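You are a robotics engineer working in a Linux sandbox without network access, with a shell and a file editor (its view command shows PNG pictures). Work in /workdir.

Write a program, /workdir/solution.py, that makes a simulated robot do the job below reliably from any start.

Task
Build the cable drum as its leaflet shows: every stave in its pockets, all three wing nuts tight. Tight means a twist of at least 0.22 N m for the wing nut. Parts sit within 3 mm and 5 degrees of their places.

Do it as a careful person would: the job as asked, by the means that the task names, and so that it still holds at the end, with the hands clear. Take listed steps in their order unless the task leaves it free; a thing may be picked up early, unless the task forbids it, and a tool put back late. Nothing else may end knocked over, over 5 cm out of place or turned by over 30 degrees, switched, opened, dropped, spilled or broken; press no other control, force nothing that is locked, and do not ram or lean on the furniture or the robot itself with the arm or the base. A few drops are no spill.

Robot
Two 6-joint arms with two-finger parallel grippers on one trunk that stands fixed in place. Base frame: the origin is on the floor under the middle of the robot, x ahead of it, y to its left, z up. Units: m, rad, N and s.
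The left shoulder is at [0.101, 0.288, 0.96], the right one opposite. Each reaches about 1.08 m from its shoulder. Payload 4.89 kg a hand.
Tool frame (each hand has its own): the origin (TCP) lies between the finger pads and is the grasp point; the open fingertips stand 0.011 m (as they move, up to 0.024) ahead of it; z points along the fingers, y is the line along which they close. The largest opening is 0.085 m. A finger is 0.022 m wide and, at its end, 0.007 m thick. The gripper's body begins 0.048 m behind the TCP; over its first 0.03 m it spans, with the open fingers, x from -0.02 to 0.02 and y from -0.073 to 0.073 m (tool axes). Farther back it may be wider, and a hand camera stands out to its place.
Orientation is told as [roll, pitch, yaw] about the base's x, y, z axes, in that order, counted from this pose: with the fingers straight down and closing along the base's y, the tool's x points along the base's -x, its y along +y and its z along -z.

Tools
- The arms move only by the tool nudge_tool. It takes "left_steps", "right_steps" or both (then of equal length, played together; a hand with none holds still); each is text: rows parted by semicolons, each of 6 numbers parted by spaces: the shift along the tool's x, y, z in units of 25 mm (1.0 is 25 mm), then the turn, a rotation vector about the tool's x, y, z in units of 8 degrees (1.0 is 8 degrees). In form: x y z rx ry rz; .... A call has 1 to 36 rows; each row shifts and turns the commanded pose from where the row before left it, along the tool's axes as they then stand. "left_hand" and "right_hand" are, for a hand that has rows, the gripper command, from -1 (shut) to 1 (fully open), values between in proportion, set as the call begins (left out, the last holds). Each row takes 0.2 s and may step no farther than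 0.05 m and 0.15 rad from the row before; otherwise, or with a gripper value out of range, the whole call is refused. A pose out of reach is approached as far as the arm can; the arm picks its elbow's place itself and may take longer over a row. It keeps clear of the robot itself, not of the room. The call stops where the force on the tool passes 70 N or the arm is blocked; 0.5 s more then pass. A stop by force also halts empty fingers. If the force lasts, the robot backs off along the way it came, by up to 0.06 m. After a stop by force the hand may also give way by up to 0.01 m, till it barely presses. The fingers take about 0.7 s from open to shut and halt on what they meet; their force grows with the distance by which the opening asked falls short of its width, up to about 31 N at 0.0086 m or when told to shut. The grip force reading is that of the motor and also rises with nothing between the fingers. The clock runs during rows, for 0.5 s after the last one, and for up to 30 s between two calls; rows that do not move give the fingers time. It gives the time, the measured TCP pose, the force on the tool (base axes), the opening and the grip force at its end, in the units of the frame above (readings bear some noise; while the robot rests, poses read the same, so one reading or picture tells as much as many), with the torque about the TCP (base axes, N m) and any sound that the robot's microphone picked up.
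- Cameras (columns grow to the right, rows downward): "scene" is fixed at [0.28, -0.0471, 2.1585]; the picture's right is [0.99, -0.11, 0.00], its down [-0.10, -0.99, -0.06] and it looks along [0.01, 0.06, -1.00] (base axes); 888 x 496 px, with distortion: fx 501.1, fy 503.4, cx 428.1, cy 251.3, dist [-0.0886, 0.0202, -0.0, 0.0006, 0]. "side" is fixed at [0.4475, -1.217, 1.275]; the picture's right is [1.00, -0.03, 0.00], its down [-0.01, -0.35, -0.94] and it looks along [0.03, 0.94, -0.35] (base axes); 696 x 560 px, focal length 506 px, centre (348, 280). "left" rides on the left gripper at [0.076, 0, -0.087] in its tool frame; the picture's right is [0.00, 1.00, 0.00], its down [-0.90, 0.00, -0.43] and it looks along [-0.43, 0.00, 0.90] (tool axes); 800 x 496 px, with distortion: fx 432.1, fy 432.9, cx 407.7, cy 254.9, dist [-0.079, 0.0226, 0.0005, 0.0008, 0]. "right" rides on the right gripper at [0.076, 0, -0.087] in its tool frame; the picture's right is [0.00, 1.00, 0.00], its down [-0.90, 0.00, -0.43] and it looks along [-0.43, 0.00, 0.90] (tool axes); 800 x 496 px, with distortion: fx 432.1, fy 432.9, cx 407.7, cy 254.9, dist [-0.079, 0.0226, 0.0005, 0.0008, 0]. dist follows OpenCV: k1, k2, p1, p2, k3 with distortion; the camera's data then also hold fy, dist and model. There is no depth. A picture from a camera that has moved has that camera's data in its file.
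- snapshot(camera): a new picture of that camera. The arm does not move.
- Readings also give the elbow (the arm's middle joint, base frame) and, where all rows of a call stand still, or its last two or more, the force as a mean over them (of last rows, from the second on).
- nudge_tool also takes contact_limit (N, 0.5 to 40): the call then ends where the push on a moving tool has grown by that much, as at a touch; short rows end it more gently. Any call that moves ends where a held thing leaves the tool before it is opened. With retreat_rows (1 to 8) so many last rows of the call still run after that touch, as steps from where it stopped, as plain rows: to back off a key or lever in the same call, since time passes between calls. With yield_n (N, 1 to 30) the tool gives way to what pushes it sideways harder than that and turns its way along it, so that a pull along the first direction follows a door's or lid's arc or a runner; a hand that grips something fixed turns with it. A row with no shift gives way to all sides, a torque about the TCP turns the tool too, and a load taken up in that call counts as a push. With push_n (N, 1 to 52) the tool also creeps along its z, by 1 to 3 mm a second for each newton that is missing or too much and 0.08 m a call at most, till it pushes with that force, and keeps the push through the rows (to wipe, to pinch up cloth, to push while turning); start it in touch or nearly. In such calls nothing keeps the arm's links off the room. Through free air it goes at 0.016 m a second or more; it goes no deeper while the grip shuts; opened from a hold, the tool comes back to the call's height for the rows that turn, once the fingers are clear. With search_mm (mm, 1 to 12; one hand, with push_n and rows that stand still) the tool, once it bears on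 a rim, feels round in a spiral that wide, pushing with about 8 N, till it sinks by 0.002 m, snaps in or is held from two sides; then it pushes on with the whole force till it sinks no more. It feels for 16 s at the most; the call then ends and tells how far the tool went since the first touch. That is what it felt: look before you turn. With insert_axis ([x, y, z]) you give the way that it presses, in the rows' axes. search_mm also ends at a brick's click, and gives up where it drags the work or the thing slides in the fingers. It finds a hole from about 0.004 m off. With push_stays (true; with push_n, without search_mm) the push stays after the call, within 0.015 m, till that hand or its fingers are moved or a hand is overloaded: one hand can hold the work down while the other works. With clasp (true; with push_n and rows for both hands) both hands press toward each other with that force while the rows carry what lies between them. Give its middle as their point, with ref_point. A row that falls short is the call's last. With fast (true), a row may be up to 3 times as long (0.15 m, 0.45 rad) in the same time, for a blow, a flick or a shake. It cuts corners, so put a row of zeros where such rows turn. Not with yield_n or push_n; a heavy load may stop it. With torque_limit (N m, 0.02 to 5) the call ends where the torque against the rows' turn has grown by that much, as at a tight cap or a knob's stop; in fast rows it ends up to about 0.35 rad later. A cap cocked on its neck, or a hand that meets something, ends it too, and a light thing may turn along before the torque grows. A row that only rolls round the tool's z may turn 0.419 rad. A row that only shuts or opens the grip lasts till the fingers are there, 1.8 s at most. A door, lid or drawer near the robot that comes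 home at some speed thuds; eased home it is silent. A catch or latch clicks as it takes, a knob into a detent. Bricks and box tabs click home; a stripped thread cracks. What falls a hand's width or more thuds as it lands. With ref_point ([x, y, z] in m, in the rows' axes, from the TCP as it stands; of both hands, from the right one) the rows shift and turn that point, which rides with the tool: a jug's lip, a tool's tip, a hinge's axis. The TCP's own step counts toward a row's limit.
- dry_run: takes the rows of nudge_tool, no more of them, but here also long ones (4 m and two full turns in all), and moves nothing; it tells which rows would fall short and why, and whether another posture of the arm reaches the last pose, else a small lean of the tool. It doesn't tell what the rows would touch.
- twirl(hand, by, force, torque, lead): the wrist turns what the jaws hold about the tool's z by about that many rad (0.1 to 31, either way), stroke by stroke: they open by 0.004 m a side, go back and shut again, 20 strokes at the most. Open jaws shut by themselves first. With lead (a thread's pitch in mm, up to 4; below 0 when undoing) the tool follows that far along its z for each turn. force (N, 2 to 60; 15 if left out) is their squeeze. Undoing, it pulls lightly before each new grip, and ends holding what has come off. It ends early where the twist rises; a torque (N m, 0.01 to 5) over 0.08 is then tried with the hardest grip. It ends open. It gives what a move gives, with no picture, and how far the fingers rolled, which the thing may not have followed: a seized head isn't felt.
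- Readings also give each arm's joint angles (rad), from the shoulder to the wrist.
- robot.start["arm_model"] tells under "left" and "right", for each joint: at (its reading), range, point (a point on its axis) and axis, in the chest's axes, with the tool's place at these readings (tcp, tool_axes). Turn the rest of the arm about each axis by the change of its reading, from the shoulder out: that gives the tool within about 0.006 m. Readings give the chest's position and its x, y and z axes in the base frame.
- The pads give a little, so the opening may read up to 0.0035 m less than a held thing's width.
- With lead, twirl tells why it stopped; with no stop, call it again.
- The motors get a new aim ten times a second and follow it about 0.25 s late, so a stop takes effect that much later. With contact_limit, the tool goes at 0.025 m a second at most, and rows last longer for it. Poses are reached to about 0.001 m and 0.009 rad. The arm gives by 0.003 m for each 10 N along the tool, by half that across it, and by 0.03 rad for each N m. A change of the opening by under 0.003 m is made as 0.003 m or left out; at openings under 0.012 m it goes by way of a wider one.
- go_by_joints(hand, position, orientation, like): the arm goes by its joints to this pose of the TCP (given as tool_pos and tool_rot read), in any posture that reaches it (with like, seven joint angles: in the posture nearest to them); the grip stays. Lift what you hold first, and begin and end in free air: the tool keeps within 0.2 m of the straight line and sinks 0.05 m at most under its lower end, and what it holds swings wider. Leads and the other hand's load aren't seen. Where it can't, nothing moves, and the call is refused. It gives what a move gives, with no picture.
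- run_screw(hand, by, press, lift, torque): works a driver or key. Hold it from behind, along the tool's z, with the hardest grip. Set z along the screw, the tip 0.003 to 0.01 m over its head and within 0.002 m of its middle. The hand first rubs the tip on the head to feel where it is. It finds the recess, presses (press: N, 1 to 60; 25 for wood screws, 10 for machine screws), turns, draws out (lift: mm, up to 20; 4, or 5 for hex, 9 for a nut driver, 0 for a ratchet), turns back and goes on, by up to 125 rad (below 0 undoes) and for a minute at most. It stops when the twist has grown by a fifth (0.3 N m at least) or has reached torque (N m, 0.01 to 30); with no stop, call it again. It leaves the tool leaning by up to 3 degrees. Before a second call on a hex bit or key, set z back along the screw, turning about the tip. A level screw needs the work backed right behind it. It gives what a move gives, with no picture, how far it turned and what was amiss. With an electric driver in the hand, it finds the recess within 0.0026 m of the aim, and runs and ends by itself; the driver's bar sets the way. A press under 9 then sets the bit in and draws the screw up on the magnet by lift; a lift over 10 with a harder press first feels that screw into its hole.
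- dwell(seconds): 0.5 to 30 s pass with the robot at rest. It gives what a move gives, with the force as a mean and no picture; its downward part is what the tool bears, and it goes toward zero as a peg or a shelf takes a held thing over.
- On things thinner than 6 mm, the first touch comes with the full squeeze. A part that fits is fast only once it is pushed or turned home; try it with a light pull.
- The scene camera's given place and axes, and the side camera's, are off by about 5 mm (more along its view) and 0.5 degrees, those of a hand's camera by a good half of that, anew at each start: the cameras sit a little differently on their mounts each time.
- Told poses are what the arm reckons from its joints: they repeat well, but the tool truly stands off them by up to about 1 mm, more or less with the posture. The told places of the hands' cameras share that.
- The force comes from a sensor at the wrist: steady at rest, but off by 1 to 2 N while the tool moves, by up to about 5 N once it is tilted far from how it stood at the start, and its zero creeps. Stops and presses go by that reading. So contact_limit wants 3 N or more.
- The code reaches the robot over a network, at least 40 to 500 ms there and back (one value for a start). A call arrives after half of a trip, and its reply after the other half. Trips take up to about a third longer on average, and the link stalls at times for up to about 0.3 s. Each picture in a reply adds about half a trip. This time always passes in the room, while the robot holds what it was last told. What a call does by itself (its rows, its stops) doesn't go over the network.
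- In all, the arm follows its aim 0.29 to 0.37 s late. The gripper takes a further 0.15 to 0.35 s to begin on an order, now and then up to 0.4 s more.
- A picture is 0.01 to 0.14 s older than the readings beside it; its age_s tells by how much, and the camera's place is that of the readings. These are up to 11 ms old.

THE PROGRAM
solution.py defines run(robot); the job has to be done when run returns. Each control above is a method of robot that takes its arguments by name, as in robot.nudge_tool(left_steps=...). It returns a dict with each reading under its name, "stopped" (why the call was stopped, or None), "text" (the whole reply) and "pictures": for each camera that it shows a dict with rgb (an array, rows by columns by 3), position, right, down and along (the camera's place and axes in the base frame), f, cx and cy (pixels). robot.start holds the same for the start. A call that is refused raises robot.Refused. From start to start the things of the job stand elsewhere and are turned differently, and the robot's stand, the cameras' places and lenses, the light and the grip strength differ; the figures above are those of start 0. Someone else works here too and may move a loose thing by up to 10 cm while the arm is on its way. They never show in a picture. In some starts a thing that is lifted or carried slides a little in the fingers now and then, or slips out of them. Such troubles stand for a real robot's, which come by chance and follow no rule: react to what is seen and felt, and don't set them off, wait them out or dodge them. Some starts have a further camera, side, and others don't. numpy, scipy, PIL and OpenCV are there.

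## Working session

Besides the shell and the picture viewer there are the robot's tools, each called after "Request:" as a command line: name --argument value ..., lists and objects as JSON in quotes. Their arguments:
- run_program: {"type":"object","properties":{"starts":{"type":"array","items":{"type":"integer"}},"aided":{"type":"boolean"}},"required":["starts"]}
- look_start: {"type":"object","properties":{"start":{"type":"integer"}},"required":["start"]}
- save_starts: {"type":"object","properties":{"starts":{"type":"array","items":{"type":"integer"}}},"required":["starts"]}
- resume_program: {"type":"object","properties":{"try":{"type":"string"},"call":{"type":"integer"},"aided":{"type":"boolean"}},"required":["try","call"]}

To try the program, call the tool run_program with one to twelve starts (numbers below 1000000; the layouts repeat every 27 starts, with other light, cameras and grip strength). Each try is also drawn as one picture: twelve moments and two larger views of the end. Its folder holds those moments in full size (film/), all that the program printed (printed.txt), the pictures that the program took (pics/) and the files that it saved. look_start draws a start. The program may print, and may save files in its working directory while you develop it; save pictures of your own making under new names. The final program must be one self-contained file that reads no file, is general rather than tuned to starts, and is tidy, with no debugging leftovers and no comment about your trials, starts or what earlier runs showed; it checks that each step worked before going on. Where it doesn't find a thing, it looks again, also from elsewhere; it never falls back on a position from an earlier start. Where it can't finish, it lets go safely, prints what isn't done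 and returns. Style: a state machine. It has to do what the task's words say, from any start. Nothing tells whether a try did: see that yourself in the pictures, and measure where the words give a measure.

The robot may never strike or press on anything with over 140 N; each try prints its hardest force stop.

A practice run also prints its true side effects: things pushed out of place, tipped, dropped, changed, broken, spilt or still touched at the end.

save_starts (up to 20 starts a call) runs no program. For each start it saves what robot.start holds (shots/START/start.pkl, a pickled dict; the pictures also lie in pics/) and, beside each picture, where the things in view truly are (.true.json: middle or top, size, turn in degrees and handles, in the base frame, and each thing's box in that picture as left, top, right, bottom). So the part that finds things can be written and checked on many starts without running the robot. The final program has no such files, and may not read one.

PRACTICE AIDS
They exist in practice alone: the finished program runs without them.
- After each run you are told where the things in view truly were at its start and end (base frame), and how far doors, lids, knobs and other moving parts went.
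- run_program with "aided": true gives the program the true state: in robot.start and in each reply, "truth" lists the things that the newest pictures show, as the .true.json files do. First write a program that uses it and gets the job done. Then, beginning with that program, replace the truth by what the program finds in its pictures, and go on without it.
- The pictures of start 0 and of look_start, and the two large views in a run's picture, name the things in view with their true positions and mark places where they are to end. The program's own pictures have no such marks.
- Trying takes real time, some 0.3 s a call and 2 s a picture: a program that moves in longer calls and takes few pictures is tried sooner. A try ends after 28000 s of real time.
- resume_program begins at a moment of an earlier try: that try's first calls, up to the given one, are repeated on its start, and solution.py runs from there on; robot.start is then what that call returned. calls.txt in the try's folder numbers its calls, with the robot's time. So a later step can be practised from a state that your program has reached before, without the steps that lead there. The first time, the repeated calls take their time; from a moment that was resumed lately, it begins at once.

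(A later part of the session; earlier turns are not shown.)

```bash
cd /workdir; cat src/a_geom.py src/d_world.py
```

```text
"""Build the cable drum: base flange, nine staves, top flange, three washers, three wing nuts."""
import copy
import functools
import itertools
from collections import namedtuple
from enum import Enum, auto

import cv2
import numpy as np
from scipy.spatial import ConvexHull
from scipy.spatial.transform import Rotation

deg = np.radians
ORIGIN = np.zeros(3)
EX, EY, EZ = np.eye(3)
LEVEL = EX + EY


class Trouble(Exception):
    """A step went wrong; the message says how."""


# ---------------------------------------------------------------- the kit (m)
FLANGE_R, FLANGE_T, AXLE_R = 0.125, 0.015, 0.0128
POCKET_R, POCKET_L, POCKET_W, POCKET_D = 0.0753, 0.047, 0.0129, 0.008
BOLT_CIRCLE, BOLT_R, TIP_R, BOLT_H, HOLE_R, PITCH = 0.0503, 0.004, 0.003, 0.117, 0.0049, 0.00125
BUSH_R, BUSH_BORE, BUSH_H = 0.020, 0.013, 0.016
STAVE_W, STAVE_T, STAVE_L, BEVEL, BEVEL_L = 0.046, 0.012, 0.100, 0.0019, 0.003
RACK_STEP, RACK_HALF, RACK_H, RACK_FLOOR = (0.072, 0.055), (0.105, 0.071), 0.021, 0.006
WASHER_R, WASHER_T, WASHER_BORE = 0.014, 0.008, 0.0045
NUT_SPAN, NUT_R, NUT_H, NUT_WIDEST, WING_T = 0.038, 0.008, 0.021, 0.0145, 0.0044
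WING_W, WING_END, WING_ACROSS = 0.0096, np.array([0.0166, 0, 0.0191]), np.array([0.848, 0, -0.53])
COVER_H = STAVE_L - 2 * POCKET_D + FLANGE_T     # top face of the top flange over that of the base
BOLT_OUT = BOLT_H - COVER_H                     # how far the bolts stand out of the top flange


# ---------------------------------------------------------------- poses
def rot(v):
    return Rotation.from_rotvec(v).as_matrix()


def rx(a):
    return rot(EX * a)


def ry(a):
    return rot(EY * a)


def rz(a):
    return rot(EZ * a)


def wrap(a, period=2 * np.pi):
    return (a + period / 2) % period - period / 2


def unit(v):
    return v / np.linalg.norm(v, axis=-1, keepdims=True)


def heading(v):
    return np.arctan2(v[1], v[0])


def outward(a):
    return np.array([np.cos(a), np.sin(a), 0.0])


def angles(n):
    return np.arange(n) * 2 * np.pi / n


def ring(n):
    return np.array([outward(a) for a in angles(n)])


def apart(a, b):
    """Distance over the ground."""
    return np.linalg.norm(np.asarray(a)[..., :2] - np.asarray(b)[..., :2], axis=-1)


def swing(a, b):
    """Rotation vector of the shortest turn from direction a to direction b."""
    axis = np.cross(a, b)
    s = np.linalg.norm(axis)
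    return np.zeros(3) if s < 1e-9 else axis / s * np.arctan2(s, a @ b)


def box(xs, ys, zs):
    return np.array([[x, y, z] for x in xs for y in ys for z in zs], float)


def cylinder(radius, low, high, centre=ORIGIN, n=24):
    return np.r_[ring(n) * radius + EZ * low, ring(n) * radius + EZ * high] + centre


class Pose:
    def __init__(self, p=(0, 0, 0), R=None):
        self.p = np.array(p, float)
        self.R = np.eye(3) if R is None else R

    def __matmul__(self, other):
        return Pose(self.p + self.R @ other.p, self.R @ other.R)

    def __call__(self, points):
        return np.asarray(points, float) @ self.R.T + self.p

    def inv(self):
        return Pose(-self.R.T @ self.p, self.R.T)

    def moved(self, shift):
        return Pose(self.p + shift, self.R)

    def at_height(self, z):
        return Pose([self.p[0], self.p[1], z], self.R)

    def raised(self, by):
        return self.moved(EZ * by)

    def spun(self, angle):
        return Pose(self.p, self.R @ rz(angle))

    def nudged(self, twist):
        return self @ Pose(twist[:3], rot(twist[3:]))

    def angle_to(self, other):
        return Rotation.from_matrix(self.R.T @ other.R).magnitude()

    @property
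    def yaw(self):
        return heading(self.R[:, 0])

    @property
    def lean(self):
        """Angle of the z axis to the vertical, whichever way it points."""
        return np.arccos(min(1.0, abs(self.R[2, 2])))


# A flange's pose: the middle of its top face, with x toward a bolt or a bolt hole.
BOLTS = ring(3) * BOLT_CIRCLE
POCKETS = [Pose(outward(a) * POCKET_R + EZ * (STAVE_L / 2 - POCKET_D), rz(a + np.pi / 2)) for a in angles(9) + deg(20)]
SLOTS = [Pose([i * RACK_STEP[0], j * RACK_STEP[1], RACK_FLOOR + STAVE_L / 2]) for j in (-1, 0, 1) for i in (-1, 0, 1)]


# ---------------------------------------------------------------- the robot
DOWN = np.diag([-1.0, 1.0, -1.0])
MIRROR = {"right": np.eye(3), "left": np.diag([1.0, -1.0, 1.0])}
ARM_BASE = np.array([0.06, -0.42, 0.96])        # of the right arm; the left one mirrors it
SIDE, WRIST, HAND = 0.134, 0.100, 0.242
STRETCH, ROLL_LIMIT = 0.808, 2.95
OPEN, FINGER_HALF = 0.085, 0.011
CAMERA = Pose([0.076, 0, -0.087], ry(-np.arctan2(0.4306, 0.9025)) @ rz(np.pi / 2))


def facing(yaw=0.0, tilt=0.0):
    """Fingers down, then tilted toward the heading yaw; the camera rides on the side away from it."""
    return rz(yaw) @ ry(-tilt) @ DOWN


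def fingertip(width):
    """How far the fingertips stand ahead of the TCP at this opening."""
    return np.sqrt(0.05715 ** 2 - (width / 2 - 0.0056) ** 2) - 0.0322


def finger_solids(width):
    """Pads, fingers and links as convex solids in the tool frame."""
    half, tip = width / 2, fingertip(width)
    solids = []
    for s in (1, -1):
        solids += [box((-FINGER_HALF, FINGER_HALF), (s * half, s * (half + 0.0068)), (tip - 0.038, tip)),
                   np.r_[box((-0.008, 0.008), (s * (half + 0.005), s * (half + 0.012)), (tip - 0.009,)),
                         box((-0.014, 0.014), (s * (half + 0.003), s * (half + 0.022)), (tip - 0.052, tip - 0.036))],
                   np.r_[box((-0.02, 0.02), (s * (half + 0.002), s * (half + 0.022)), (tip - 0.055, tip - 0.043)),
                         box((-0.014, 0.014), (s * 0.03, s * (0.052 + half / 2)), (-0.065,))]]
    return solids


BODY = [box((-0.02, 0.02), (-0.073, 0.073), (-0.078, -0.048)), box((-0.055, 0.045), (-0.045, 0.045), (-0.16, -0.078)),
        CAMERA(box((-0.024, 0.024), (-0.024, 0.024), (-0.03, 0.003))), box((-0.05, 0.05), (-0.05, 0.05), (-0.3, -0.16))]

Posture = namedtuple("Posture", "stretch pitch bend roll wrists")


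def posture(side, pose):
    """Elbow-up inverse kinematics, as far as planning needs it."""
    flip = MIRROR[side]
    R = flip @ pose.R @ flip
    outer = flip @ pose.p - HAND * R[:, 2]
    w = outer - ARM_BASE
    pan = heading(w) - np.arcsin(min(1.0, SIDE / np.hypot(w[0], w[1])))
    ahead, across = outward(pan), outward(pan + np.pi / 2)
    bend = np.arccos(np.clip(R[:, 2] @ across, -1, 1))
    dip = np.arctan2(-R[:, 2] @ ahead, -R[2, 2])
    link = ahead * np.cos(dip) - EZ * np.sin(dip)
    inner = outer - WRIST * link
    stretch = np.hypot((inner - ARM_BASE) @ ahead, inner[2] - ARM_BASE[2])
    roll = np.arctan2(R[:, 1] @ link, -R[:, 0] @ link) * flip[1, 1]
    return Posture(stretch, dip, bend, roll, np.array([outer, inner, inner - SIDE * across]) @ flip)


def reachable(side, pose):
    q = posture(side, pose)
    return 0.3 < q.stretch < STRETCH and abs(q.roll) < ROLL_LIMIT and 0.45 < q.bend < 2.7 and -1.2 < q.pitch < 0.9


def drawn_in(side, pose):
    """The pose, drawn toward the arm's base as far as its reach demands."""
    inward = unit((MIRROR[side] @ ARM_BASE - pose.p) * LEVEL)
    for _ in range(5):
        excess = posture(side, pose).stretch - STRETCH
        if excess < 0:
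            break
        pose = pose.moved(inward * (excess + 0.001))
    return pose


def distance_from(side, points):
    return apart(points, MIRROR[side] @ ARM_BASE)


def sides_by_distance(point):
    return sorted(MIRROR, key=lambda side: distance_from(side, point))


# ---------------------------------------------------------------- what is known of the bench
class Bench:
    """Where the things are and how far the work has come."""

    def __init__(self):
        self.z, self.z_felt = None, False
        self.base = self.cover = self.rack = None
        self.cover_home = None
        self.loose = []                     # staves, washers and nuts that are not built in yet
        self.table = self.clutter = None    # maps: the bench top, and the heights of things unknown
        self.fixtures = None                # map: the bulky things that stood there from the beginning
        self.failed_grasps = []
        self.filled = set()                 # pockets with a stave
        self.covered = False
        self.washered, self.nutted, self.snug, self.tight = set(), set(), set(), set()      # bolts

    def pocket(self, index):
        return self.base.pose @ POCKETS[index]

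    def on_bolt(self, index, height=0.0):
        """A pose on a bolt's axis, so high over the top flange."""
        return self.base.pose @ Pose(BOLTS[index] + EZ * (COVER_H + height))

    def spare(self, *kinds):
        return [part for part in self.loose if part.kind in kinds]

    def missing(self, kind):
        built, needed = {"stave": (self.filled, POCKETS), "washer": (self.washered, BOLTS), "nut": (self.nutted, BOLTS)}[kind]
        return len(needed) - len(built) - len(self.spare(kind))

    def seated(self):
        return [Part("stave", self.pocket(i)) for i in self.filled]

    def fastened(self):
        return [Part("washer", self.on_bolt(i)) for i in self.washered] + [Part("nut", self.on_bolt(i, WASHER_T)) for i in self.nutted]

    def parts(self):
        return [p for p in (self.base, self.cover, self.rack) if p] + self.seated() + self.fastened() + self.loose

    def racked(self, part):
        return part.pose.lean < 0.02 and min(np.linalg.norm(self.rack.pose(slot.p) - part.middle) for slot in SLOTS) < 0.004

    @property
    def cover_in_the_way(self):
        return not self.covered and apart(self.cover.middle, self.base.middle) < 2 * FLANGE_R - 0.01

    def height_for(self, hang=0.0):
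        """How high the TCP travels, with so much hanging under it."""
        top = max(self.z + FLANGE_T + BOLT_H, *(part.corners[:, 2].max() for part in self.loose + [self.cover]))
        return top + 0.015 + max(hang, 0.05)

    @property
    def progress(self):
        return self.covered + sum(map(len, (self.filled, self.washered, self.nutted, self.snug, self.tight)))

    def next_pocket(self):
        """The staves go in side by side, beginning on the robot's right."""
        vacant = [i for i in range(len(POCKETS)) if i not in self.filled and all(apart(p.middle, self.pocket(i).p) > 0.025 for p in self.loose)]
        if not vacant:
            raise Trouble("the pockets are blocked")
        return min(vacant, key=lambda i: ((i - 1) % len(POCKETS) not in self.filled, self.pocket(i).p[1]))

    # ------------------------------------------------------------ surveys
    def update(self, views):
        self.update_flanges(views)
        self.update_rack([v.behind(solids_of([self.base, self.cover] + self.seated())) for v in views])
        self.loose = []
        if self.covered:
            self.update_bolts(views)
        elif not self.cover_in_the_way:
            self.update_staves(views)
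        self.update_maps(views)
        self.update_small_parts(views)
        self.update_maps(views)

    def update_flanges(self, views):
        cover = find_cover(views)
        if cover is None:
            raise Trouble("the top flange is not in sight")
        if self.covered and cover.lean < 0.04 and abs(cover.p[2] - self.on_bolt(0).p[2]) < 0.005:
            self.move_drum(cover)
            return
        self.covered = False
        cover = fit(views, COVER, cover, (0.003, 0.003, 0.003, 0.02, 0.02, 0.03), (3, 2)).pose
        self.cover = Part("cover", Pose(cover.p, rz(cover.yaw)) if cover.lean < 0.025 else cover)
        self.cover_home = self.cover_home or self.cover.pose
        if self.base and self.cover_in_the_way:
            return
        views = [v.behind(solids_of([self.cover])) for v in views]
        base = find_base(views)
        if base is None:
            raise Trouble("the base flange is not in sight")
        if not self.z_felt:
            self.z = base.p[2] - FLANGE_T
        if self.filled and apart(base.p, self.base.middle) < 0.006:
            self.refit_bolts(views)
        else:
            self.base, self.filled = Part("base", base.at_height(self.z + FLANGE_T)), set()
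            self.refit_base(views, least=0.2)

    def update_rack(self, views):
        rack = find_rack(views, self.z, self.rack and self.rack.pose.at_height(self.z))
        if rack is None and self.rack is None:
            raise Trouble("the stave rack is not in sight")
        self.rack = Part("rack", rack or self.rack.pose)

    def update_staves(self, views):
        """Only a stave that stands straight in its pocket counts as set; one that leans there is loose."""
        search = StaveSearch([v.behind(solids_of([self.base])[1:], 1) for v in views], [solids_of([p])[0] for p in (self.base, self.cover)])
        poses = {i: search.standing_in(self.pocket(i), deg(12.5)) for i in range(len(POCKETS))}
        self.filled = {i for i, pose in poses.items() if pose and pose.lean < 0.01}
        self.loose += [Part("stave", pose) for i, pose in poses.items() if pose and i not in self.filled]
        self.loose += [Part("stave", pose) for pose in (search.standing_in(self.rack.pose @ slot, deg(9)) for slot in SLOTS) if pose]
        if self.missing("stave") > 0:
            self.update_maps(views)
            floor = np.maximum(self.z, PLAN.heights([solids_of([part])[0] for part in self.parts() if part.is_floor]))
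            for part in self.seated() + self.loose:
                search.accept(part.pose)
            while self.missing("stave") > 0 and (pose := search.stray(floor, self.table & ~self.fixtures)):
                search.accept(pose)
                self.loose.append(Part("stave", pose))

    def update_bolts(self, views):
        def having(colour, height, radius):
            return {i for i in range(len(BOLTS)) if share(views, self.on_bolt(i, height)(ring(12) * radius), colour) > 0.4}

        self.nutted = having("is_amber", BOLT_OUT - 0.0015, 0.006)
        self.washered = having("is_grey", WASHER_T, 0.0115) | self.nutted
        self.snug &= self.nutted
        self.tight &= self.nutted

    def update_small_parts(self, views):
        """Look on the mat, and for what is still missing on the flanges and on the rack."""
        grounds = [(None, self.z, "is_mat"), (self.cover, self.cover.middle[2], "is_wood"), (self.rack, self.z + RACK_H, "is_grey")]
        for part, z, colour in grounds + [(self.base, self.z + FLANGE_T, "is_wood")]:
            if self.missing("washer") <= 0 and self.missing("nut") <= 0:
                break
            region = PLAN.heights(solids_of([part])) > 0 if part else PLAN.room(self.table) > 0.006
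            hiding = [solid for solid in solids_of(self.parts()) if solid[:, 2].max() > z + 0.003]
            for found in find_small_parts([v.behind(hiding) for v in views], region, z, colour):
                if self.missing(found.kind) > 0 and all(apart(found.middle, p.middle) > 0.015 for p in self.fastened()):
                    self.loose.append(found)

    def update_maps(self, views):
        """Whatever is on the bench and is neither mat nor a known part is taken to rise steeply from its edge."""
        solids = solids_of(self.parts())
        mat = gather([v.behind(solids) for v in views], PLAN.points(self.z), "is_mat")[0] > 0.45
        known = mat | (PLAN.grown(PLAN.heights(solids), 0.006) > 0)
        _, labels = cv2.connectedComponents((PLAN.room(known) > 0.012).astype(np.uint8))
        top = PLAN.grown((labels == labels[PLAN.index(self.base.middle)]).astype(np.uint8), 0.012)
        self.table = cv2.fillConvexPoly(np.zeros_like(top), cv2.convexHull(cv2.findNonZero(top)), 1) > 0
        unknown = ~known & (PLAN.room(self.table) > 0.01)
        unknown &= PLAN.grown((PLAN.room(unknown) > 0.005).astype(np.uint8), 0.008) > 0
        self.clutter = unknown * (self.z + np.minimum(0.01 + 2 * PLAN.room(~known), 0.28)).astype(np.float32)
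        if self.fixtures is None:
            self.fixtures = unknown & (PLAN.grown((PLAN.room(unknown) > 0.035).astype(np.uint8), 0.06) > 0)

    # ------------------------------------------------------------ close looks
    def move_drum(self, pose):
        """Follow the drum to where it is seen, keeping the numbers of its bolts and pockets."""
        turn = wrap(pose.yaw - self.base.pose.yaw, deg(120))
        self.base.pose = Pose([*pose.p[:2], self.z + FLANGE_T], self.base.pose.R @ rz(turn))
        if self.covered:
            self.cover.pose = self.base.pose.raised(COVER_H)

    def refit_base(self, views, hiding=(), least=0.3):
        views = [v.behind(solids_of([self.base])[1:] + solids_of(self.seated() + list(hiding))) for v in views]
        found = fit(views, BASE, self.base.pose, (0.004, 0.004, 0.001, 0, 0, 0.05), (9, 5, 2))
        if found.support < least or found.count < 40:
            raise Trouble("the base flange is not where it was")
        self.move_drum(found.pose)

    def refit_bolts(self, views):
        """Follow the base by the tips of its bolts, which no stave hides."""
        guesses = around(self.base.pose, (0, 0.006, 0.001), (1, 0.006, 0.001), (5, deg(7), deg(1)))
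        found = fit(views, BOLT_ENDS, best_guess(views, BOLT_ENDS, guesses, 0.001), ON_PLANE, (3, 2))
        if found.support < 0.3 or found.count < 20:
            raise Trouble("the bolts are not where they were")
        self.move_drum(found.pose)

    def refit_drum(self, view):
        """Follow the closed drum by its top flange."""
        found = fit([view.behind(solids_of(self.fastened()))], COVER, self.cover.pose, (0.004, 0.004, 0.002, 0.005, 0.005, 0.01), (9, 5, 2))
        if found.support < 0.3 or found.count < 15 or abs(found.pose.p[2] - self.cover.middle[2]) > 0.004:
            raise Trouble("the top flange does not sit on the drum")
        self.move_drum(found.pose)

    def refit(self, part, view):
        """Find a loose part or the top flange again in a close picture."""
        eye, frame = view.camera.p, Pose(part.middle)
        views = [view.behind([solid for solid in solids_of(p for p in self.parts() if p is not part)
                              if solid[:, 2].max() > frame.p[2] and np.linalg.norm(solid.mean(0) - eye) < np.linalg.norm(frame.p - eye)])]
        shape = {"stave": STAVE_CLOSE, "nut": NUT, "washer": WASHER, "cover": COVER}[part.kind]
        guess = best_guess(views, shape, around(part.pose, (0, 0.007, 0.001), (1, 0.007, 0.001), frame=frame), 0.001)
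        slack = ON_PLANE * (1, 1, 0, 0, 0, part.kind != "washer")
        found = track(views, shape, guess, slack, frame)
        if part.kind == "nut":
            other = fit_nut(views, np.array([*frame.p[:2], part.corners[:, 2].min()]))
            found = other if other.count * other.support > 1.1 * found.count * found.support else found
        if found.support < 0.45 or found.count < 10:
            raise Trouble(f"the {part.kind} is not where it was")
        return found.pose

    def find_bolt(self, index, view):
        """Where a bolt's axis meets the top flange, from a close picture of its end or of its washer."""
        shape = WASHER if index in self.washered else BOLT_END
        guess = best_guess([view], shape, around(self.on_bolt(index), (0, 0.006, 0.0005), (1, 0.006, 0.0005)), 0.0007)
        found = track([view], shape, guess, (0.002, 0.002, 0, 0, 0, 0))
        if found.support < 0.25:
            raise Trouble("the bolt is not where it was")
        return found.pose

    def find_nut(self, index, view):
        """The pose of the nut on a bolt."""
        guesses = around(self.on_bolt(index, WASHER_T + 0.003), (0, 0.005, 0.001), (1, 0.005, 0.001), (2, 0.004, 0.002))
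        turns = [best_guess([view], NUT, [g.spun(a) for g in guesses], 0.001) for a in angles(36)[:18]]
        found = best_fit(fit([view], NUT, t, (0.001, 0.001, 0.003, 0, 0, 0.1), (4,)) for t in turns)
        found = track([view], NUT, found.pose, (0.001, 0.001, 0.002, 0, 0, 0.1))
        if found.support < 0.45:
            raise Trouble("no nut is seen on the bolt")
        return found.pose
```

```bash
cd /workdir; cat src/e_plan.py
```

```text
# ---------------------------------------------------------------- planning grasps and places
def skin(solids, spacing):
    """Points all over the faces of convex solids."""
    points = []
    for corners in solids:
        for a, b, c in corners[ConvexHull(corners).simplices]:
            n = int(max(np.linalg.norm(b - a), np.linalg.norm(c - a)) / spacing) + 1
            points += [a + (b - a) * i / n + (c - a) * j / n for i in range(n + 1) for j in range(n + 1 - i)]
    points = np.array(points)
    return points[np.unique(np.round(points / spacing * 1.5), axis=0, return_index=True)[1]]


BODY_SKIN = skin(BODY, 0.01)
WRIST_SKIN = 0.065 * np.concatenate([ring(12) * np.cos(a) - EZ * np.sin(a) for a in deg([0, 25, 50, 80])])
MARGINS = (0.008, 0.004, 0.0015)
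HOVER = 0.045
Grasp = namedtuple("Grasp", "tool width opening slack", defaults=[0.004])   # slack: how much narrower the part may prove
Transfer = namedtuple("Transfer", "side part grasp goal")                   # without a goal the part is built in


@functools.lru_cache(maxsize=None)
def finger_skin(opening):
    return skin(finger_solids(opening), 0.004)


def lifted(pose, by):
    """The tool pose moved up in the plane of the pads."""
    return pose.moved(unit(EZ - pose.R[2, 1] * pose.R[:, 1]) * by)


def hover(side, pose):
    return drawn_in(side, lifted(pose, HOVER))


class Terrain:
    """The heights that a hand has to stay above."""

    def __init__(self, bench, without=None, reserved=()):
        self.bench, self.height, self.known_spots = bench, bench.height_for(), {}
        parts = [part for part in bench.parts() if part is not without]
        floors = PLAN.heights([solids_of([part])[0] for part in parts if part.is_floor])
        others = [solid for part in parts for solid in solids_of([part])[part.is_floor:]]
        others = np.maximum(bench.clutter, PLAN.heights(others + list(reserved)))
        self.things = np.maximum(floors, others)
        sides = PLAN.xy[bench.table][:, 1]
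        beside = (PLAN.xy[..., 1] > sides.max() + 0.13) | (PLAN.xy[..., 1] < sides.min() - 0.13)
        ground = np.where(beside, 2.0, bench.z * PLAN.grown(bench.table.astype(np.uint8), 0.01))
        self.tops = {m: np.max([ground, PLAN.grown(floors, m), PLAN.grown(others, m) + m], axis=0) for m in MARGINS}

    def is_under(self, points, margin):
        return (points[:, 2] > self.tops[margin][PLAN.index(points)] - 0.0015).all()

    def clears(self, side, pose, opening, margin):
        wrists = (posture(side, pose).wrists[:, None] + WRIST_SKIN).reshape(-1, 3)
        return self.is_under(np.r_[pose(finger_skin(round(opening, 3))), pose(BODY_SKIN) - EZ * 0.01, wrists], margin)

    def lets_pass(self, side, poses, load):
        """Whether the hand can carry its load through these poses, well above everything."""
        points = load.held(skin(PIECES[load.kind], 0.006))
        return all(reachable(side, pose) and self.clears(side, pose.raised(-0.02), load.width, MARGINS[0])
                   and self.is_under(pose.raised(-0.02)(points), MARGINS[0]) for pose in poses)

    def admits(self, side, pose, opening, margin):
        """Whether the hand can come down to this pose and leave it again."""
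        if not reachable(side, pose) or not self.clears(side, pose, opening, margin):
            return False
        low = hover(side, pose)
        high = drawn_in(side, low.at_height(max(low.p[2], self.height)))
        way = [low, high] + [low.moved((end.p - low.p) * t) for end in (pose, high) for t in (0.3, 0.6)]
        return reachable(side, high) and all(self.clears(side, p, opening, margin) for p in way if apart(p.p, pose.p) > 1e-4)

    def spots(self, side, near, radius):
        key = side, tuple(near), round(radius, 3)
        if key not in self.known_spots:
            self.known_spots[key] = self.find_spots(*key)
        return self.known_spots[key]

    def find_spots(self, side, near, radius):
        """Free places on the mat within easy reach, the best first."""
        low = PLAN.room((self.things == 0) & self.bench.table)
        tall = PLAN.room(self.things < self.bench.z + 0.05)
        cost = (apart(PLAN.xy, near) - 4 * np.minimum(low, radius + 0.04) - 2 * np.minimum(tall, 0.14)
                - 4 * np.minimum(PLAN.room(self.bench.table), 0.11))
        suits = (low > radius + 0.014) & (tall > 0.08) & (distance_from(side, PLAN.xy) < 0.82)
        return [np.array([*PLAN.xy[cell], self.bench.z]) for cell in PLAN.peaks(np.where(suits, 2 - cost, 0), 0, 0.04)]


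def low_grasp(point, axis, tilt, width, play=0.012):
    """Close along this axis on a point, with the pads' lowest corner 7 mm under it."""
    inset = np.interp(abs(tilt), deg([0, 30, 45, 60]), [FINGER_HALF, 0.007, 0.00535, 0.00406])
    back = (0.007 - inset * np.sin(abs(tilt))) / np.cos(tilt)
    R = rz(heading(axis) - np.pi / 2) @ rx(np.arcsin(axis[2])) @ facing(0, tilt)
    return Grasp(Pose(point - R @ (np.sign(tilt) * (FINGER_HALF - inset), 0, fingertip(width) - back), R), width, width + play)


def comes_round(grasp, part):
    """Whether the open fingers get down to this grasp without touching the part itself."""
    fingers = finger_skin(grasp.opening)
    points = part.pose.inv()(np.concatenate([lifted(grasp.tool, by)(fingers[fingers[:, 2] > -0.02]) for by in (0, 0.005, 0.01, 0.015)]))
    return all((np.c_[points, np.ones(len(points))] @ ConvexHull(piece).equations.T).max(1).min() > 0.0008 for piece in PIECES[part.kind])


def fitting_grasps(part):
    """Grasps from above, in which the part can be built in."""
    if part.kind == "cover":
        grasps = [low_grasp(EZ * 0.0095, outward(deg(90 + a) - part.pose.yaw), deg(t), 2 * BUSH_R, 0.02)
                  for t in (0, 20) for a in (0, 30, -30, 60, -60)]
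    elif not part.upright:
        grasps = []
    elif part.kind == "washer":
        grasps = [low_grasp(EZ * WASHER_T, axis, 0, 2 * WASHER_R) for axis in ring(12)]
    elif part.kind == "nut":
        grasps = [low_grasp(EZ * 0.0115, axis, 0, NUT_SPAN) for axis in ring(2)]
    else:
        grasps = [Grasp(Pose((aside, 0, STAVE_L / 2 + up), facing(a, deg(t))), STAVE_T, opening)
                  for up, opening, asides in ((0, 0.03, [0]), (0.008, 0.021, [0, 0.012, -0.012])) for aside in asides
                  for t in (0, 7, -7, 14, -14) for a in angles(2)]
    return [grasp._replace(tool=part.pose @ grasp.tool) for grasp in grasps]


def carrying_grasps(part):
    """Any grasps of a loose part, the safest first."""
    pose, lowest = part.pose, part.corners[:, 2].min() + 0.008

    def low(points, axes, tilts, width):
        return [low_grasp(np.maximum(p, (-np.inf, -np.inf, lowest)), s * axis, deg(t), width)
                for p in points for t in tilts for axis in axes for s in (1, -1)]

    def level(axis):
        return [unit(axis * LEVEL)] if abs(axis[2]) < 0.35 else []

    if part.kind == "washer":
        return low([pose.p], ring(18)[:9], (0, -15, -25, -35, -45, 20, -55), 2 * WASHER_R)
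    if part.kind == "nut":
        rolled, tips, wings = abs(part.roll) > 0.1, pose(EZ * NUT_WIDEST), level(pose.R[:, 0])        # a low tip needs a level pad
        by_tips = low([tips], wings, (0,) if rolled else (0, 15, 30, -30, -40, -50, 40, -15, -60), NUT_SPAN)
        aside = [tips + shift * np.cross(EZ, axis) for axis in wings for shift in (0, 0.006, -0.006)]
        by_tips += [g._replace(opening=NUT_SPAN + 0.007) for g in low(aside, wings, (0,) if rolled else (0, -8, 8, -15, 15), NUT_SPAN)]
        by_hub = low([pose(EZ * 0.005)], level(pose.R[:, 1]), (0, -25, 25, -45), 2 * NUT_R)
        tilts = (0, -12, 12, -25, 25, -40, 40, -55)
        by_wing = [g._replace(opening=0.017) for s in sorted((1, -1), key=lambda s: -s * part.roll)
                   for g in low([pose(WING_END * (s, 1, 1))], level(pose.R @ (WING_ACROSS * (s, 1, 1))), tilts, WING_W)]
        by_ends = [g._replace(slack=0.012) for g in low([part.middle], level(pose.R[:, 2]), tilts, NUT_H)]
        return by_tips + by_hub + [g for g in by_wing + by_ends if comes_round(g, part)]
    points = [pose(EZ * along) for along in (0, 0.02, -0.02, 0.035, -0.035)]
    grasps = [grasp for axis, width in zip(pose.R.T, (STAVE_W, STAVE_T)) if abs(axis[2]) < 0.75
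              for grasp in low(points, [axis], (0, -45, -55, 35, -20, 20, -35, 45), width)]
    grasps = [g for g in grasps if g.tool.inv()(part.corners)[:, 2].min() > -0.04]
    return [g._replace(tool=lifted(g.tool, by)) for by in (0, 0.003) for g in grasps]


def rests(part):
    """The ways in which a part may be put down, in ranks: to stand, to lie, and as it is."""
    ranks = {"washer": [[rx(0)]],
             "nut": [[rx(tilt) @ rz(part.roll) for tilt in tilts] for tilts in (deg([0, 15, 30]), (NUT_TIPPED, deg(90), deg(150)))] + [[part.pose.R]],
             "stave": [[rx(0), rx(np.pi)], [turn(deg(a)) for turn in (rx, ry) for a in (90, -90)]]}[part.kind]
    return [[rested(part.kind, R) for R in rank] for rank in ranks]


def settled(kind, pose):
    """The part once it is let go in this pose: a nut that leans rocks onto its base or its hub."""
    part, tilt = Part(kind, pose), np.arccos(np.clip(pose.R[2, 2], -1, 1))
    if kind == "nut" and deg(5) < pose.lean < deg(35):
        ground = part.corners[:, 2].min()
        pivot = part.corners[part.corners[:, 2] < ground + 0.001].mean(0)
        turn = rot(unit(np.cross(EZ, pose.R[:, 2])) * ((0 if tilt < np.pi / 2 else NUT_TIPPED) - tilt))
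        part.pose = Pose(pivot + turn @ (pose.p - pivot), turn @ pose.R)
        part.pose = part.pose.raised(ground - part.corners[:, 2].min())
    return part


def within(grasp, part, rank):
    """Those of the rests into which the part can be put in this grasp, with the hand off the bench."""
    def stays_off(tool):
        return (tool.R[2, 2] < -0.45 and abs(tool.R[2, 1]) < 0.3
                and tool(finger_skin(grasp.width))[:, 2].min() > -0.0005 and tool(BODY_SKIN)[:, 2].min() > 0.01)

    return [rest for rest in rank if stays_off(rest @ part.pose.inv() @ grasp.tool)]


def promising(bench, grasps):
    """Those grasps that have not failed twice."""
    return [g for g in grasps if sum(np.linalg.norm(g.tool.p - t.p) < 0.004 and g.tool.angle_to(t) < 0.1 for t in bench.failed_grasps) < 2]


def plan_pick(bench, parts, arms):
    """The best of these parts to build in as it stands, with hand and grasp; None if there is none."""
    for margin in MARGINS[:3 if parts and parts[0].kind == "stave" else 2]:
        for part in parts:
            terrain = Terrain(bench, part)
            for side in sides_by_distance(part.middle):
                def cost(grasp):
                    tilt = np.arccos(min(1.0, -grasp.tool.R[:, 2] @ part.pose.R[:, 2]))
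                    return 100 * tilt - 5000 * grasp.opening + abs(posture(side, grasp.tool).roll - arms[side].roll)

                for grasp in sorted(promising(bench, fitting_grasps(part)), key=cost):
                    if terrain.admits(side, grasp.tool, grasp.opening, margin):
                        return Transfer(side, part, grasp, None)
    return None


def placings(terrain, side, part, grasp, rank):
    """Yields poses on free spots of the mat in which the hand can leave the part, the best first."""
    def awkwardness(goal):
        q = posture(side, goal @ hand)
        return abs(q.roll - roll) + 2 * abs(q.bend - np.pi / 2) + 2 * max(q.pitch, 0)

    hand, roll = part.pose.inv() @ grasp.tool, posture(side, grasp.tool).roll
    for rest in within(grasp, part, rank):
        for spot in terrain.spots(side, part.middle, apart(Part(part.kind, rest).corners, ORIGIN).max()):
            for goal in sorted((Pose(spot, rz(a)) @ rest for a in angles(16)), key=awkwardness):
                if terrain.admits(side, goal @ hand, grasp.opening, MARGINS[0]):
                    yield goal


def resting_place(bench, side, part, grasp):
    """Where to put down a part that a hand holds."""
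    if part.kind == "cover":
        return Pose(bench.cover_home.p, rz(part.pose.yaw))
    terrain = Terrain(bench)
    for rank in rests(part):
        for goal in placings(terrain, side, part, grasp, rank):
            return goal
    raise Trouble(f"there is no room to put the {part.kind} down")


def plan_staging(bench, part, reserved=()):
    """How to bring a part to a free spot: standing it up if that can be done in one go, else a step toward that."""
    here, there, ranks = Terrain(bench, part), Terrain(bench, part, reserved), rests(part)

    def handy(side, staged, rank):
        """Whether the next step can be taken from there."""
        grasps = fitting_grasps(staged) or (g for g in carrying_grasps(staged) if any(within(g, staged, r) for r in ranks[:rank]))
        return any(there.admits(side, g.tool, g.opening, MARGINS[0]) for g in grasps)

    grasps = promising(bench, carrying_grasps(part))
    for margins in (MARGINS[:2], MARGINS[2:]):
        for rank, margin, side in itertools.product(range(len(ranks)), margins, sides_by_distance(part.middle)):
            usable = (g for g in grasps if here.admits(side, g.tool, g.opening, margin) and within(g, part, ranks[rank]))
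            for grasp in itertools.islice(usable, 12):
                for goal in itertools.islice(placings(there, side, part, grasp, ranks[rank]), 40):
                    if handy(side, settled(part.kind, goal), rank):
                        return Transfer(side, part, grasp, goal)
    return None


def plan_clearing(bench, site):
    """Plan to move a part off a flange, out of the base's way, or from where the drum would shut it in; None if none needs it."""
    way = np.linspace(bench.base.middle, site, 12)
    reserved = [cylinder(FLANGE_R, 0, COVER_H, site)] + [cylinder(FLANGE_R + 0.01, -FLANGE_T, 0, p) for p in way]
    for part in sorted(bench.loose, key=lambda p: (-round(p.middle[2], 2), apart(p.middle, site))):
        on_cover = apart(part.middle, bench.cover.middle) < FLANGE_R + 0.01
        near = apart(part.middle, site) < FLANGE_R + (0.05 if part.kind == "washer" else 0.075)
        in_the_way = apart(way, part.middle).min() < FLANGE_R + 0.032 < apart(way[0], part.middle) + 0.002
        if (on_cover or near or in_the_way) and not (part.kind == "stave" and part.upright):
            if transfer := plan_staging(bench, part, reserved):
                return transfer
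    return None


def building_site(bench):
    """Where to drag the base so that both hands reach all round it; None if it stands well."""
    others = np.maximum(bench.clutter, PLAN.heights(solids_of([bench.cover, bench.rack])))
    shortfall = np.max([*(distance_from(side, PLAN.xy) - 0.82 for side in MIRROR),
                        FLANGE_R - 0.006 - PLAN.room(bench.table), FLANGE_R + 0.006 - PLAN.room(others == 0)], axis=0)
    if shortfall[PLAN.index(bench.base.middle)] <= max(0, shortfall.min() + 0.006) + (0.02 if bench.filled else 0):
        return None
    cost = np.maximum(shortfall, -0.012) + 0.02 * apart(PLAN.xy, bench.base.middle) - 0.05 * PLAN.room(bench.table)
    return np.array([*PLAN.xy[np.unravel_index(cost.argmin(), PLAN.shape)], bench.base.middle[2]])


def drag_path(base, handle, site):
    """The base's poses as it is dragged by a point of a bolt: it slides along and turns after the bolt."""
    count = int(np.ceil(apart(base.p, site) / 0.014))
    step, poses = (site - base.p) / count, [base]
    for _ in range(count):
        poses.append(poses[-1].moved(step).spun(np.cross(poses[-1].R @ handle, step)[2] / 0.088 ** 2))
    return poses


def plan_drag(bench, site):
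    """Hand, point of a bolt and turn of the tool with which to drag the base to the site."""
    base, terrain = bench.base.pose, Terrain(bench, bench.base)
    handles = sorted(BOLTS + EZ * (BOLT_H + (0.007 if bench.filled else -0.02)), key=lambda h: apart(base(h), site))
    yaws = sorted(angles(12), key=lambda a: abs(np.cos(a - heading(site - base.p))) + abs(wrap(a)) / 4)
    for tilt, handle in itertools.product(deg([0, 15, 30]), handles[:2]):
        for side, yaw in itertools.product(sides_by_distance(base(handle)), yaws):
            R = facing(yaw, -tilt)
            if all(terrain.admits(side, Pose(end(handle), R), 0.03, MARGINS[1]) for end in (base, drag_path(base, handle, site)[-1])):
                return side, handle, R
    raise Trouble("no hand can get at the base flange")
```

```bash
cd /workdir; cat src/f_arm.py
```

```text
# ---------------------------------------------------------------- moving an arm
Load = namedtuple("Load", "kind held width")        # held: the part's pose in the tool frame
# How a held part shows, how exactly it is gripped, and the ways (tool axis, reach, step) in which it may slide.
IN_HAND = {"stave": (STAVE_CLOSE, (0.0015, 0.0003, 0.0015, 0.005, 0.02, 0.005),
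                     [(0, 0.008, 0.002), (2, 0.015, 0.0015), (4, deg(15), deg(3))]),
           "cover": (COVER, (0.001, 0.0005, 0.001, 0.005, 0.01, 0.03),
                     [(0, 0.006, 0.002), (2, 0.008, 0.002), (4, deg(12), deg(2)), (5, deg(16), deg(2))]),
           "washer": (WASHER, (0.001, 0.0003, 0.0003, 0, 0.005, 0), [(0, 0.008, 0.002)]),
           "nut": (NUT, (0.001, 0.0005, 0.0005, 0.01, 0.03, 0.03),
                   [(0, 0.006, 0.002), (2, 0.006, 0.002), (3, deg(12), deg(4)), (4, deg(20), deg(5)), (5, deg(12), deg(4))])}


class Arm:
    def __init__(self, robot, side, readings):
        self.robot, self.side, self.readings = robot, side, readings
        self.mount = self.balance = self.load = None

    def reading(self, name):
        return self.readings[f"{self.side}_{name}"]

    @property
    def pose(self):
        return Pose(self.reading("tool_pos"), Rotation.from_euler("xyz", self.reading("tool_rot")).as_matrix() @ DOWN)

    @property
    def roll(self):
        return posture(self.side, self.pose).roll

    @property
    def twist(self):
        """Torque against a clockwise roll."""
        return -self.pose.R[:, 2] @ self.reading("wrist_torque")

    @property
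    def carried(self):
        return self.pose @ self.load.held

    def holds(self, width, slack=0.004):
        return width - slack < self.reading("width") < width + 0.002

    def take_over(self, kind, held):
        self.load = Load(kind, held, self.reading("width") + 0.001)

    def aim(self, goal):
        """The tool pose that brings the load to this pose."""
        return goal @ self.load.held.inv()

    def line(self, start, goal, step):
        """Poses along a straight line, with the wrist rolling the way that its range allows."""
        lean = swing(start.R[:, 2], goal.R[:, 2])
        roll = heading(((rot(lean) @ start.R).T @ goal.R)[:, 0])
        by_wrist = posture(self.side, goal).roll - posture(self.side, start).roll
        roll += 2 * np.pi * np.round((by_wrist - roll) / (2 * np.pi))
        count = int(np.ceil(max(1, np.linalg.norm(goal.p - start.p) / step, np.hypot(np.linalg.norm(lean), roll) / 0.14)))
        return [Pose(start.p + (goal.p - start.p) * t, rot(lean * t) @ start.R @ rz(roll * t))
                for t in np.arange(1, count + 1) / count]

    def play(self, poses, opening=None, **limits):
        """Send the poses as rows. True if one of the limits ended the move; any other stop is trouble."""
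        hand = {} if opening is None else {self.side + "_hand": float(np.clip(2 * opening / OPEN - 1, -1, 1))}
        for first in range(0, len(poses), 36):
            batch = poses[first:first + 36]
            steps = [a.inv() @ b for a, b in zip([self.pose] + batch, batch)]
            rows = [np.r_[s.p / 0.025, Rotation.from_matrix(s.R).as_rotvec() / deg(8)] for s in steps]
            text = ";".join(" ".join(f"{v:.5f}" for v in row) for row in rows)
            self.readings.update(self.robot.nudge_tool(**{self.side + "_steps": text}, **hand, **limits))
            if self.load and not self.holds(self.load.width):
                raise Trouble(f"the {self.load.kind} has slipped")
            if self.readings["stopped"] and not limits:
                raise Trouble(self.readings["stopped"])
            if self.readings["stopped"]:
                return True
        return False

    def move(self, goal, opening=None, step=0.04):
        self.play(self.line(self.pose, goal, step) + [goal], opening)

    def settle(self, goal, within=0.0004):
        """Go to a pose and correct the landing."""
        for _ in range(3):
            if apart(self.pose.p, goal.p) < within and abs(self.pose.p[2] - goal.p[2]) < 0.001 and self.pose.angle_to(goal) < 0.008:
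                break
            self.move(goal)

    def travel(self, goal, height, opening=None):
        """Up to the height, across, and down to the goal. The fingers are set only once they are up."""
        up, over = (drawn_in(self.side, p.at_height(max(p.p[2], height))) for p in (self.pose, goal))
        if opening is not None and abs(opening - self.reading("width")) > 0.003 and up.p[2] > self.pose.p[2] + 0.015:
            self.move(up)
        way = [self.pose] + [up, up] * int(up.p[2] > self.pose.p[2] + 0.003)
        way += [drawn_in(self.side, p) for p in self.line(up, over, 0.04)]
        way += [over] * int(over.p[2] > goal.p[2] + 0.003) + [goal, goal]
        self.play([p for a, b in zip(way, way[1:]) for p in self.line(a, b, 0.045)], opening)
        if np.linalg.norm(self.pose.p - goal.p) > 0.004 or self.pose.angle_to(goal) > 0.03:
            self.move(goal)
        if np.linalg.norm(self.pose.p - goal.p) > 0.004:
            raise Trouble(f"the {self.side} hand fell short")

    def feel(self, goal, force, step=0.003):
        """Go slowly; True if the tool touched something on the way."""
        return self.play(self.line(self.pose, goal, step) + [goal], contact_limit=force)

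    def touch_down(self, goal, entry, force):
        """Lower the load from so high over this pose till it bears; gives how far above the pose that is."""
        aim = self.aim(goal)
        if self.pose.p[2] < aim.p[2] + entry - 0.002:
            self.move(self.pose.at_height(aim.p[2] + entry), step=0.01)
        self.settle(aim.raised(entry), 0.0005)
        self.feel(aim.raised(-0.006), force, 0.002 if entry < 0.005 else 0.003)
        return self.carried.p[2] - goal.p[2]

    def lower(self, goal):
        """Bring the open fingers down round a part."""
        if self.feel(goal, 6, 0.005):
            if self.pose.p[2] > goal.p[2] + 0.0025:
                raise Trouble("the fingers met something on their way down")
            goal = goal.at_height(self.pose.p[2] + 0.0007)
        self.settle(goal, 0.0007)

    def skim(self, width):
        """Feel for the ground, and stand so that the fingertips just reach it once they have closed to this width."""
        self.feel(self.pose.raised(-0.012), 4, 0.002)
        self.settle(self.pose.raised(fingertip(width) - fingertip(self.reading("width")) - 0.0005), 0.0007)

    def grip(self, opening):
        self.play([self.pose], opening)

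    def rise(self):
        """Straight up at first, then as the reach allows."""
        clear, end = lifted(self.pose, 0.018), hover(self.side, self.pose)
        self.play(self.line(self.pose, clear, 0.01) + self.line(clear, end, 0.02) + [end])

    def let_go(self, play=0.012):
        self.load = None
        self.grip(self.reading("width") + play)
        self.rise()

    def turn(self, angle, opening=None, step=0.41, **limits):
        """Set the fingers, then roll about the tool's axis."""
        count = int(np.ceil(abs(angle) / step))
        return self.play([self.pose.spun(angle * k / count) for k in range(opening is None, count + 1)], opening, **limits)

    def shoot(self):
        return self.robot.snapshot(camera=self.side)["pictures"][self.side], self.pose, self.reading("width")

    def view(self, shot):
        picture, pose, width = shot
        return View(picture, pose, self.mount, width, self.balance)

    def look(self):
        return self.view(self.shoot())

    def calibrate(self, pictures):
        self.mount, self.balance = find_mount(pictures), find_balance(pictures)
        if self.mount is None or self.balance is None:
            self.mount = None
            raise Trouble(f"the {self.side} camera could not be calibrated")

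    def check_load(self, view):
        """See how the load sits between the fingers, in case it has slid."""
        shape, slack, slides = IN_HAND[self.load.kind]
        pads = self.pose @ Pose(EZ * 0.015)
        found = track([view], shape, self.carried, slack, pads)
        slid = best_fit(track([view], shape, pose, slack, pads) for span in slides for pose in around(self.carried, span, frame=pads))
        if slid.support > max(0.8, found.support + 0.06):
            found = slid
        if found.support > 0.35:
            self.load = self.load._replace(held=self.pose.inv() @ found.pose)
```

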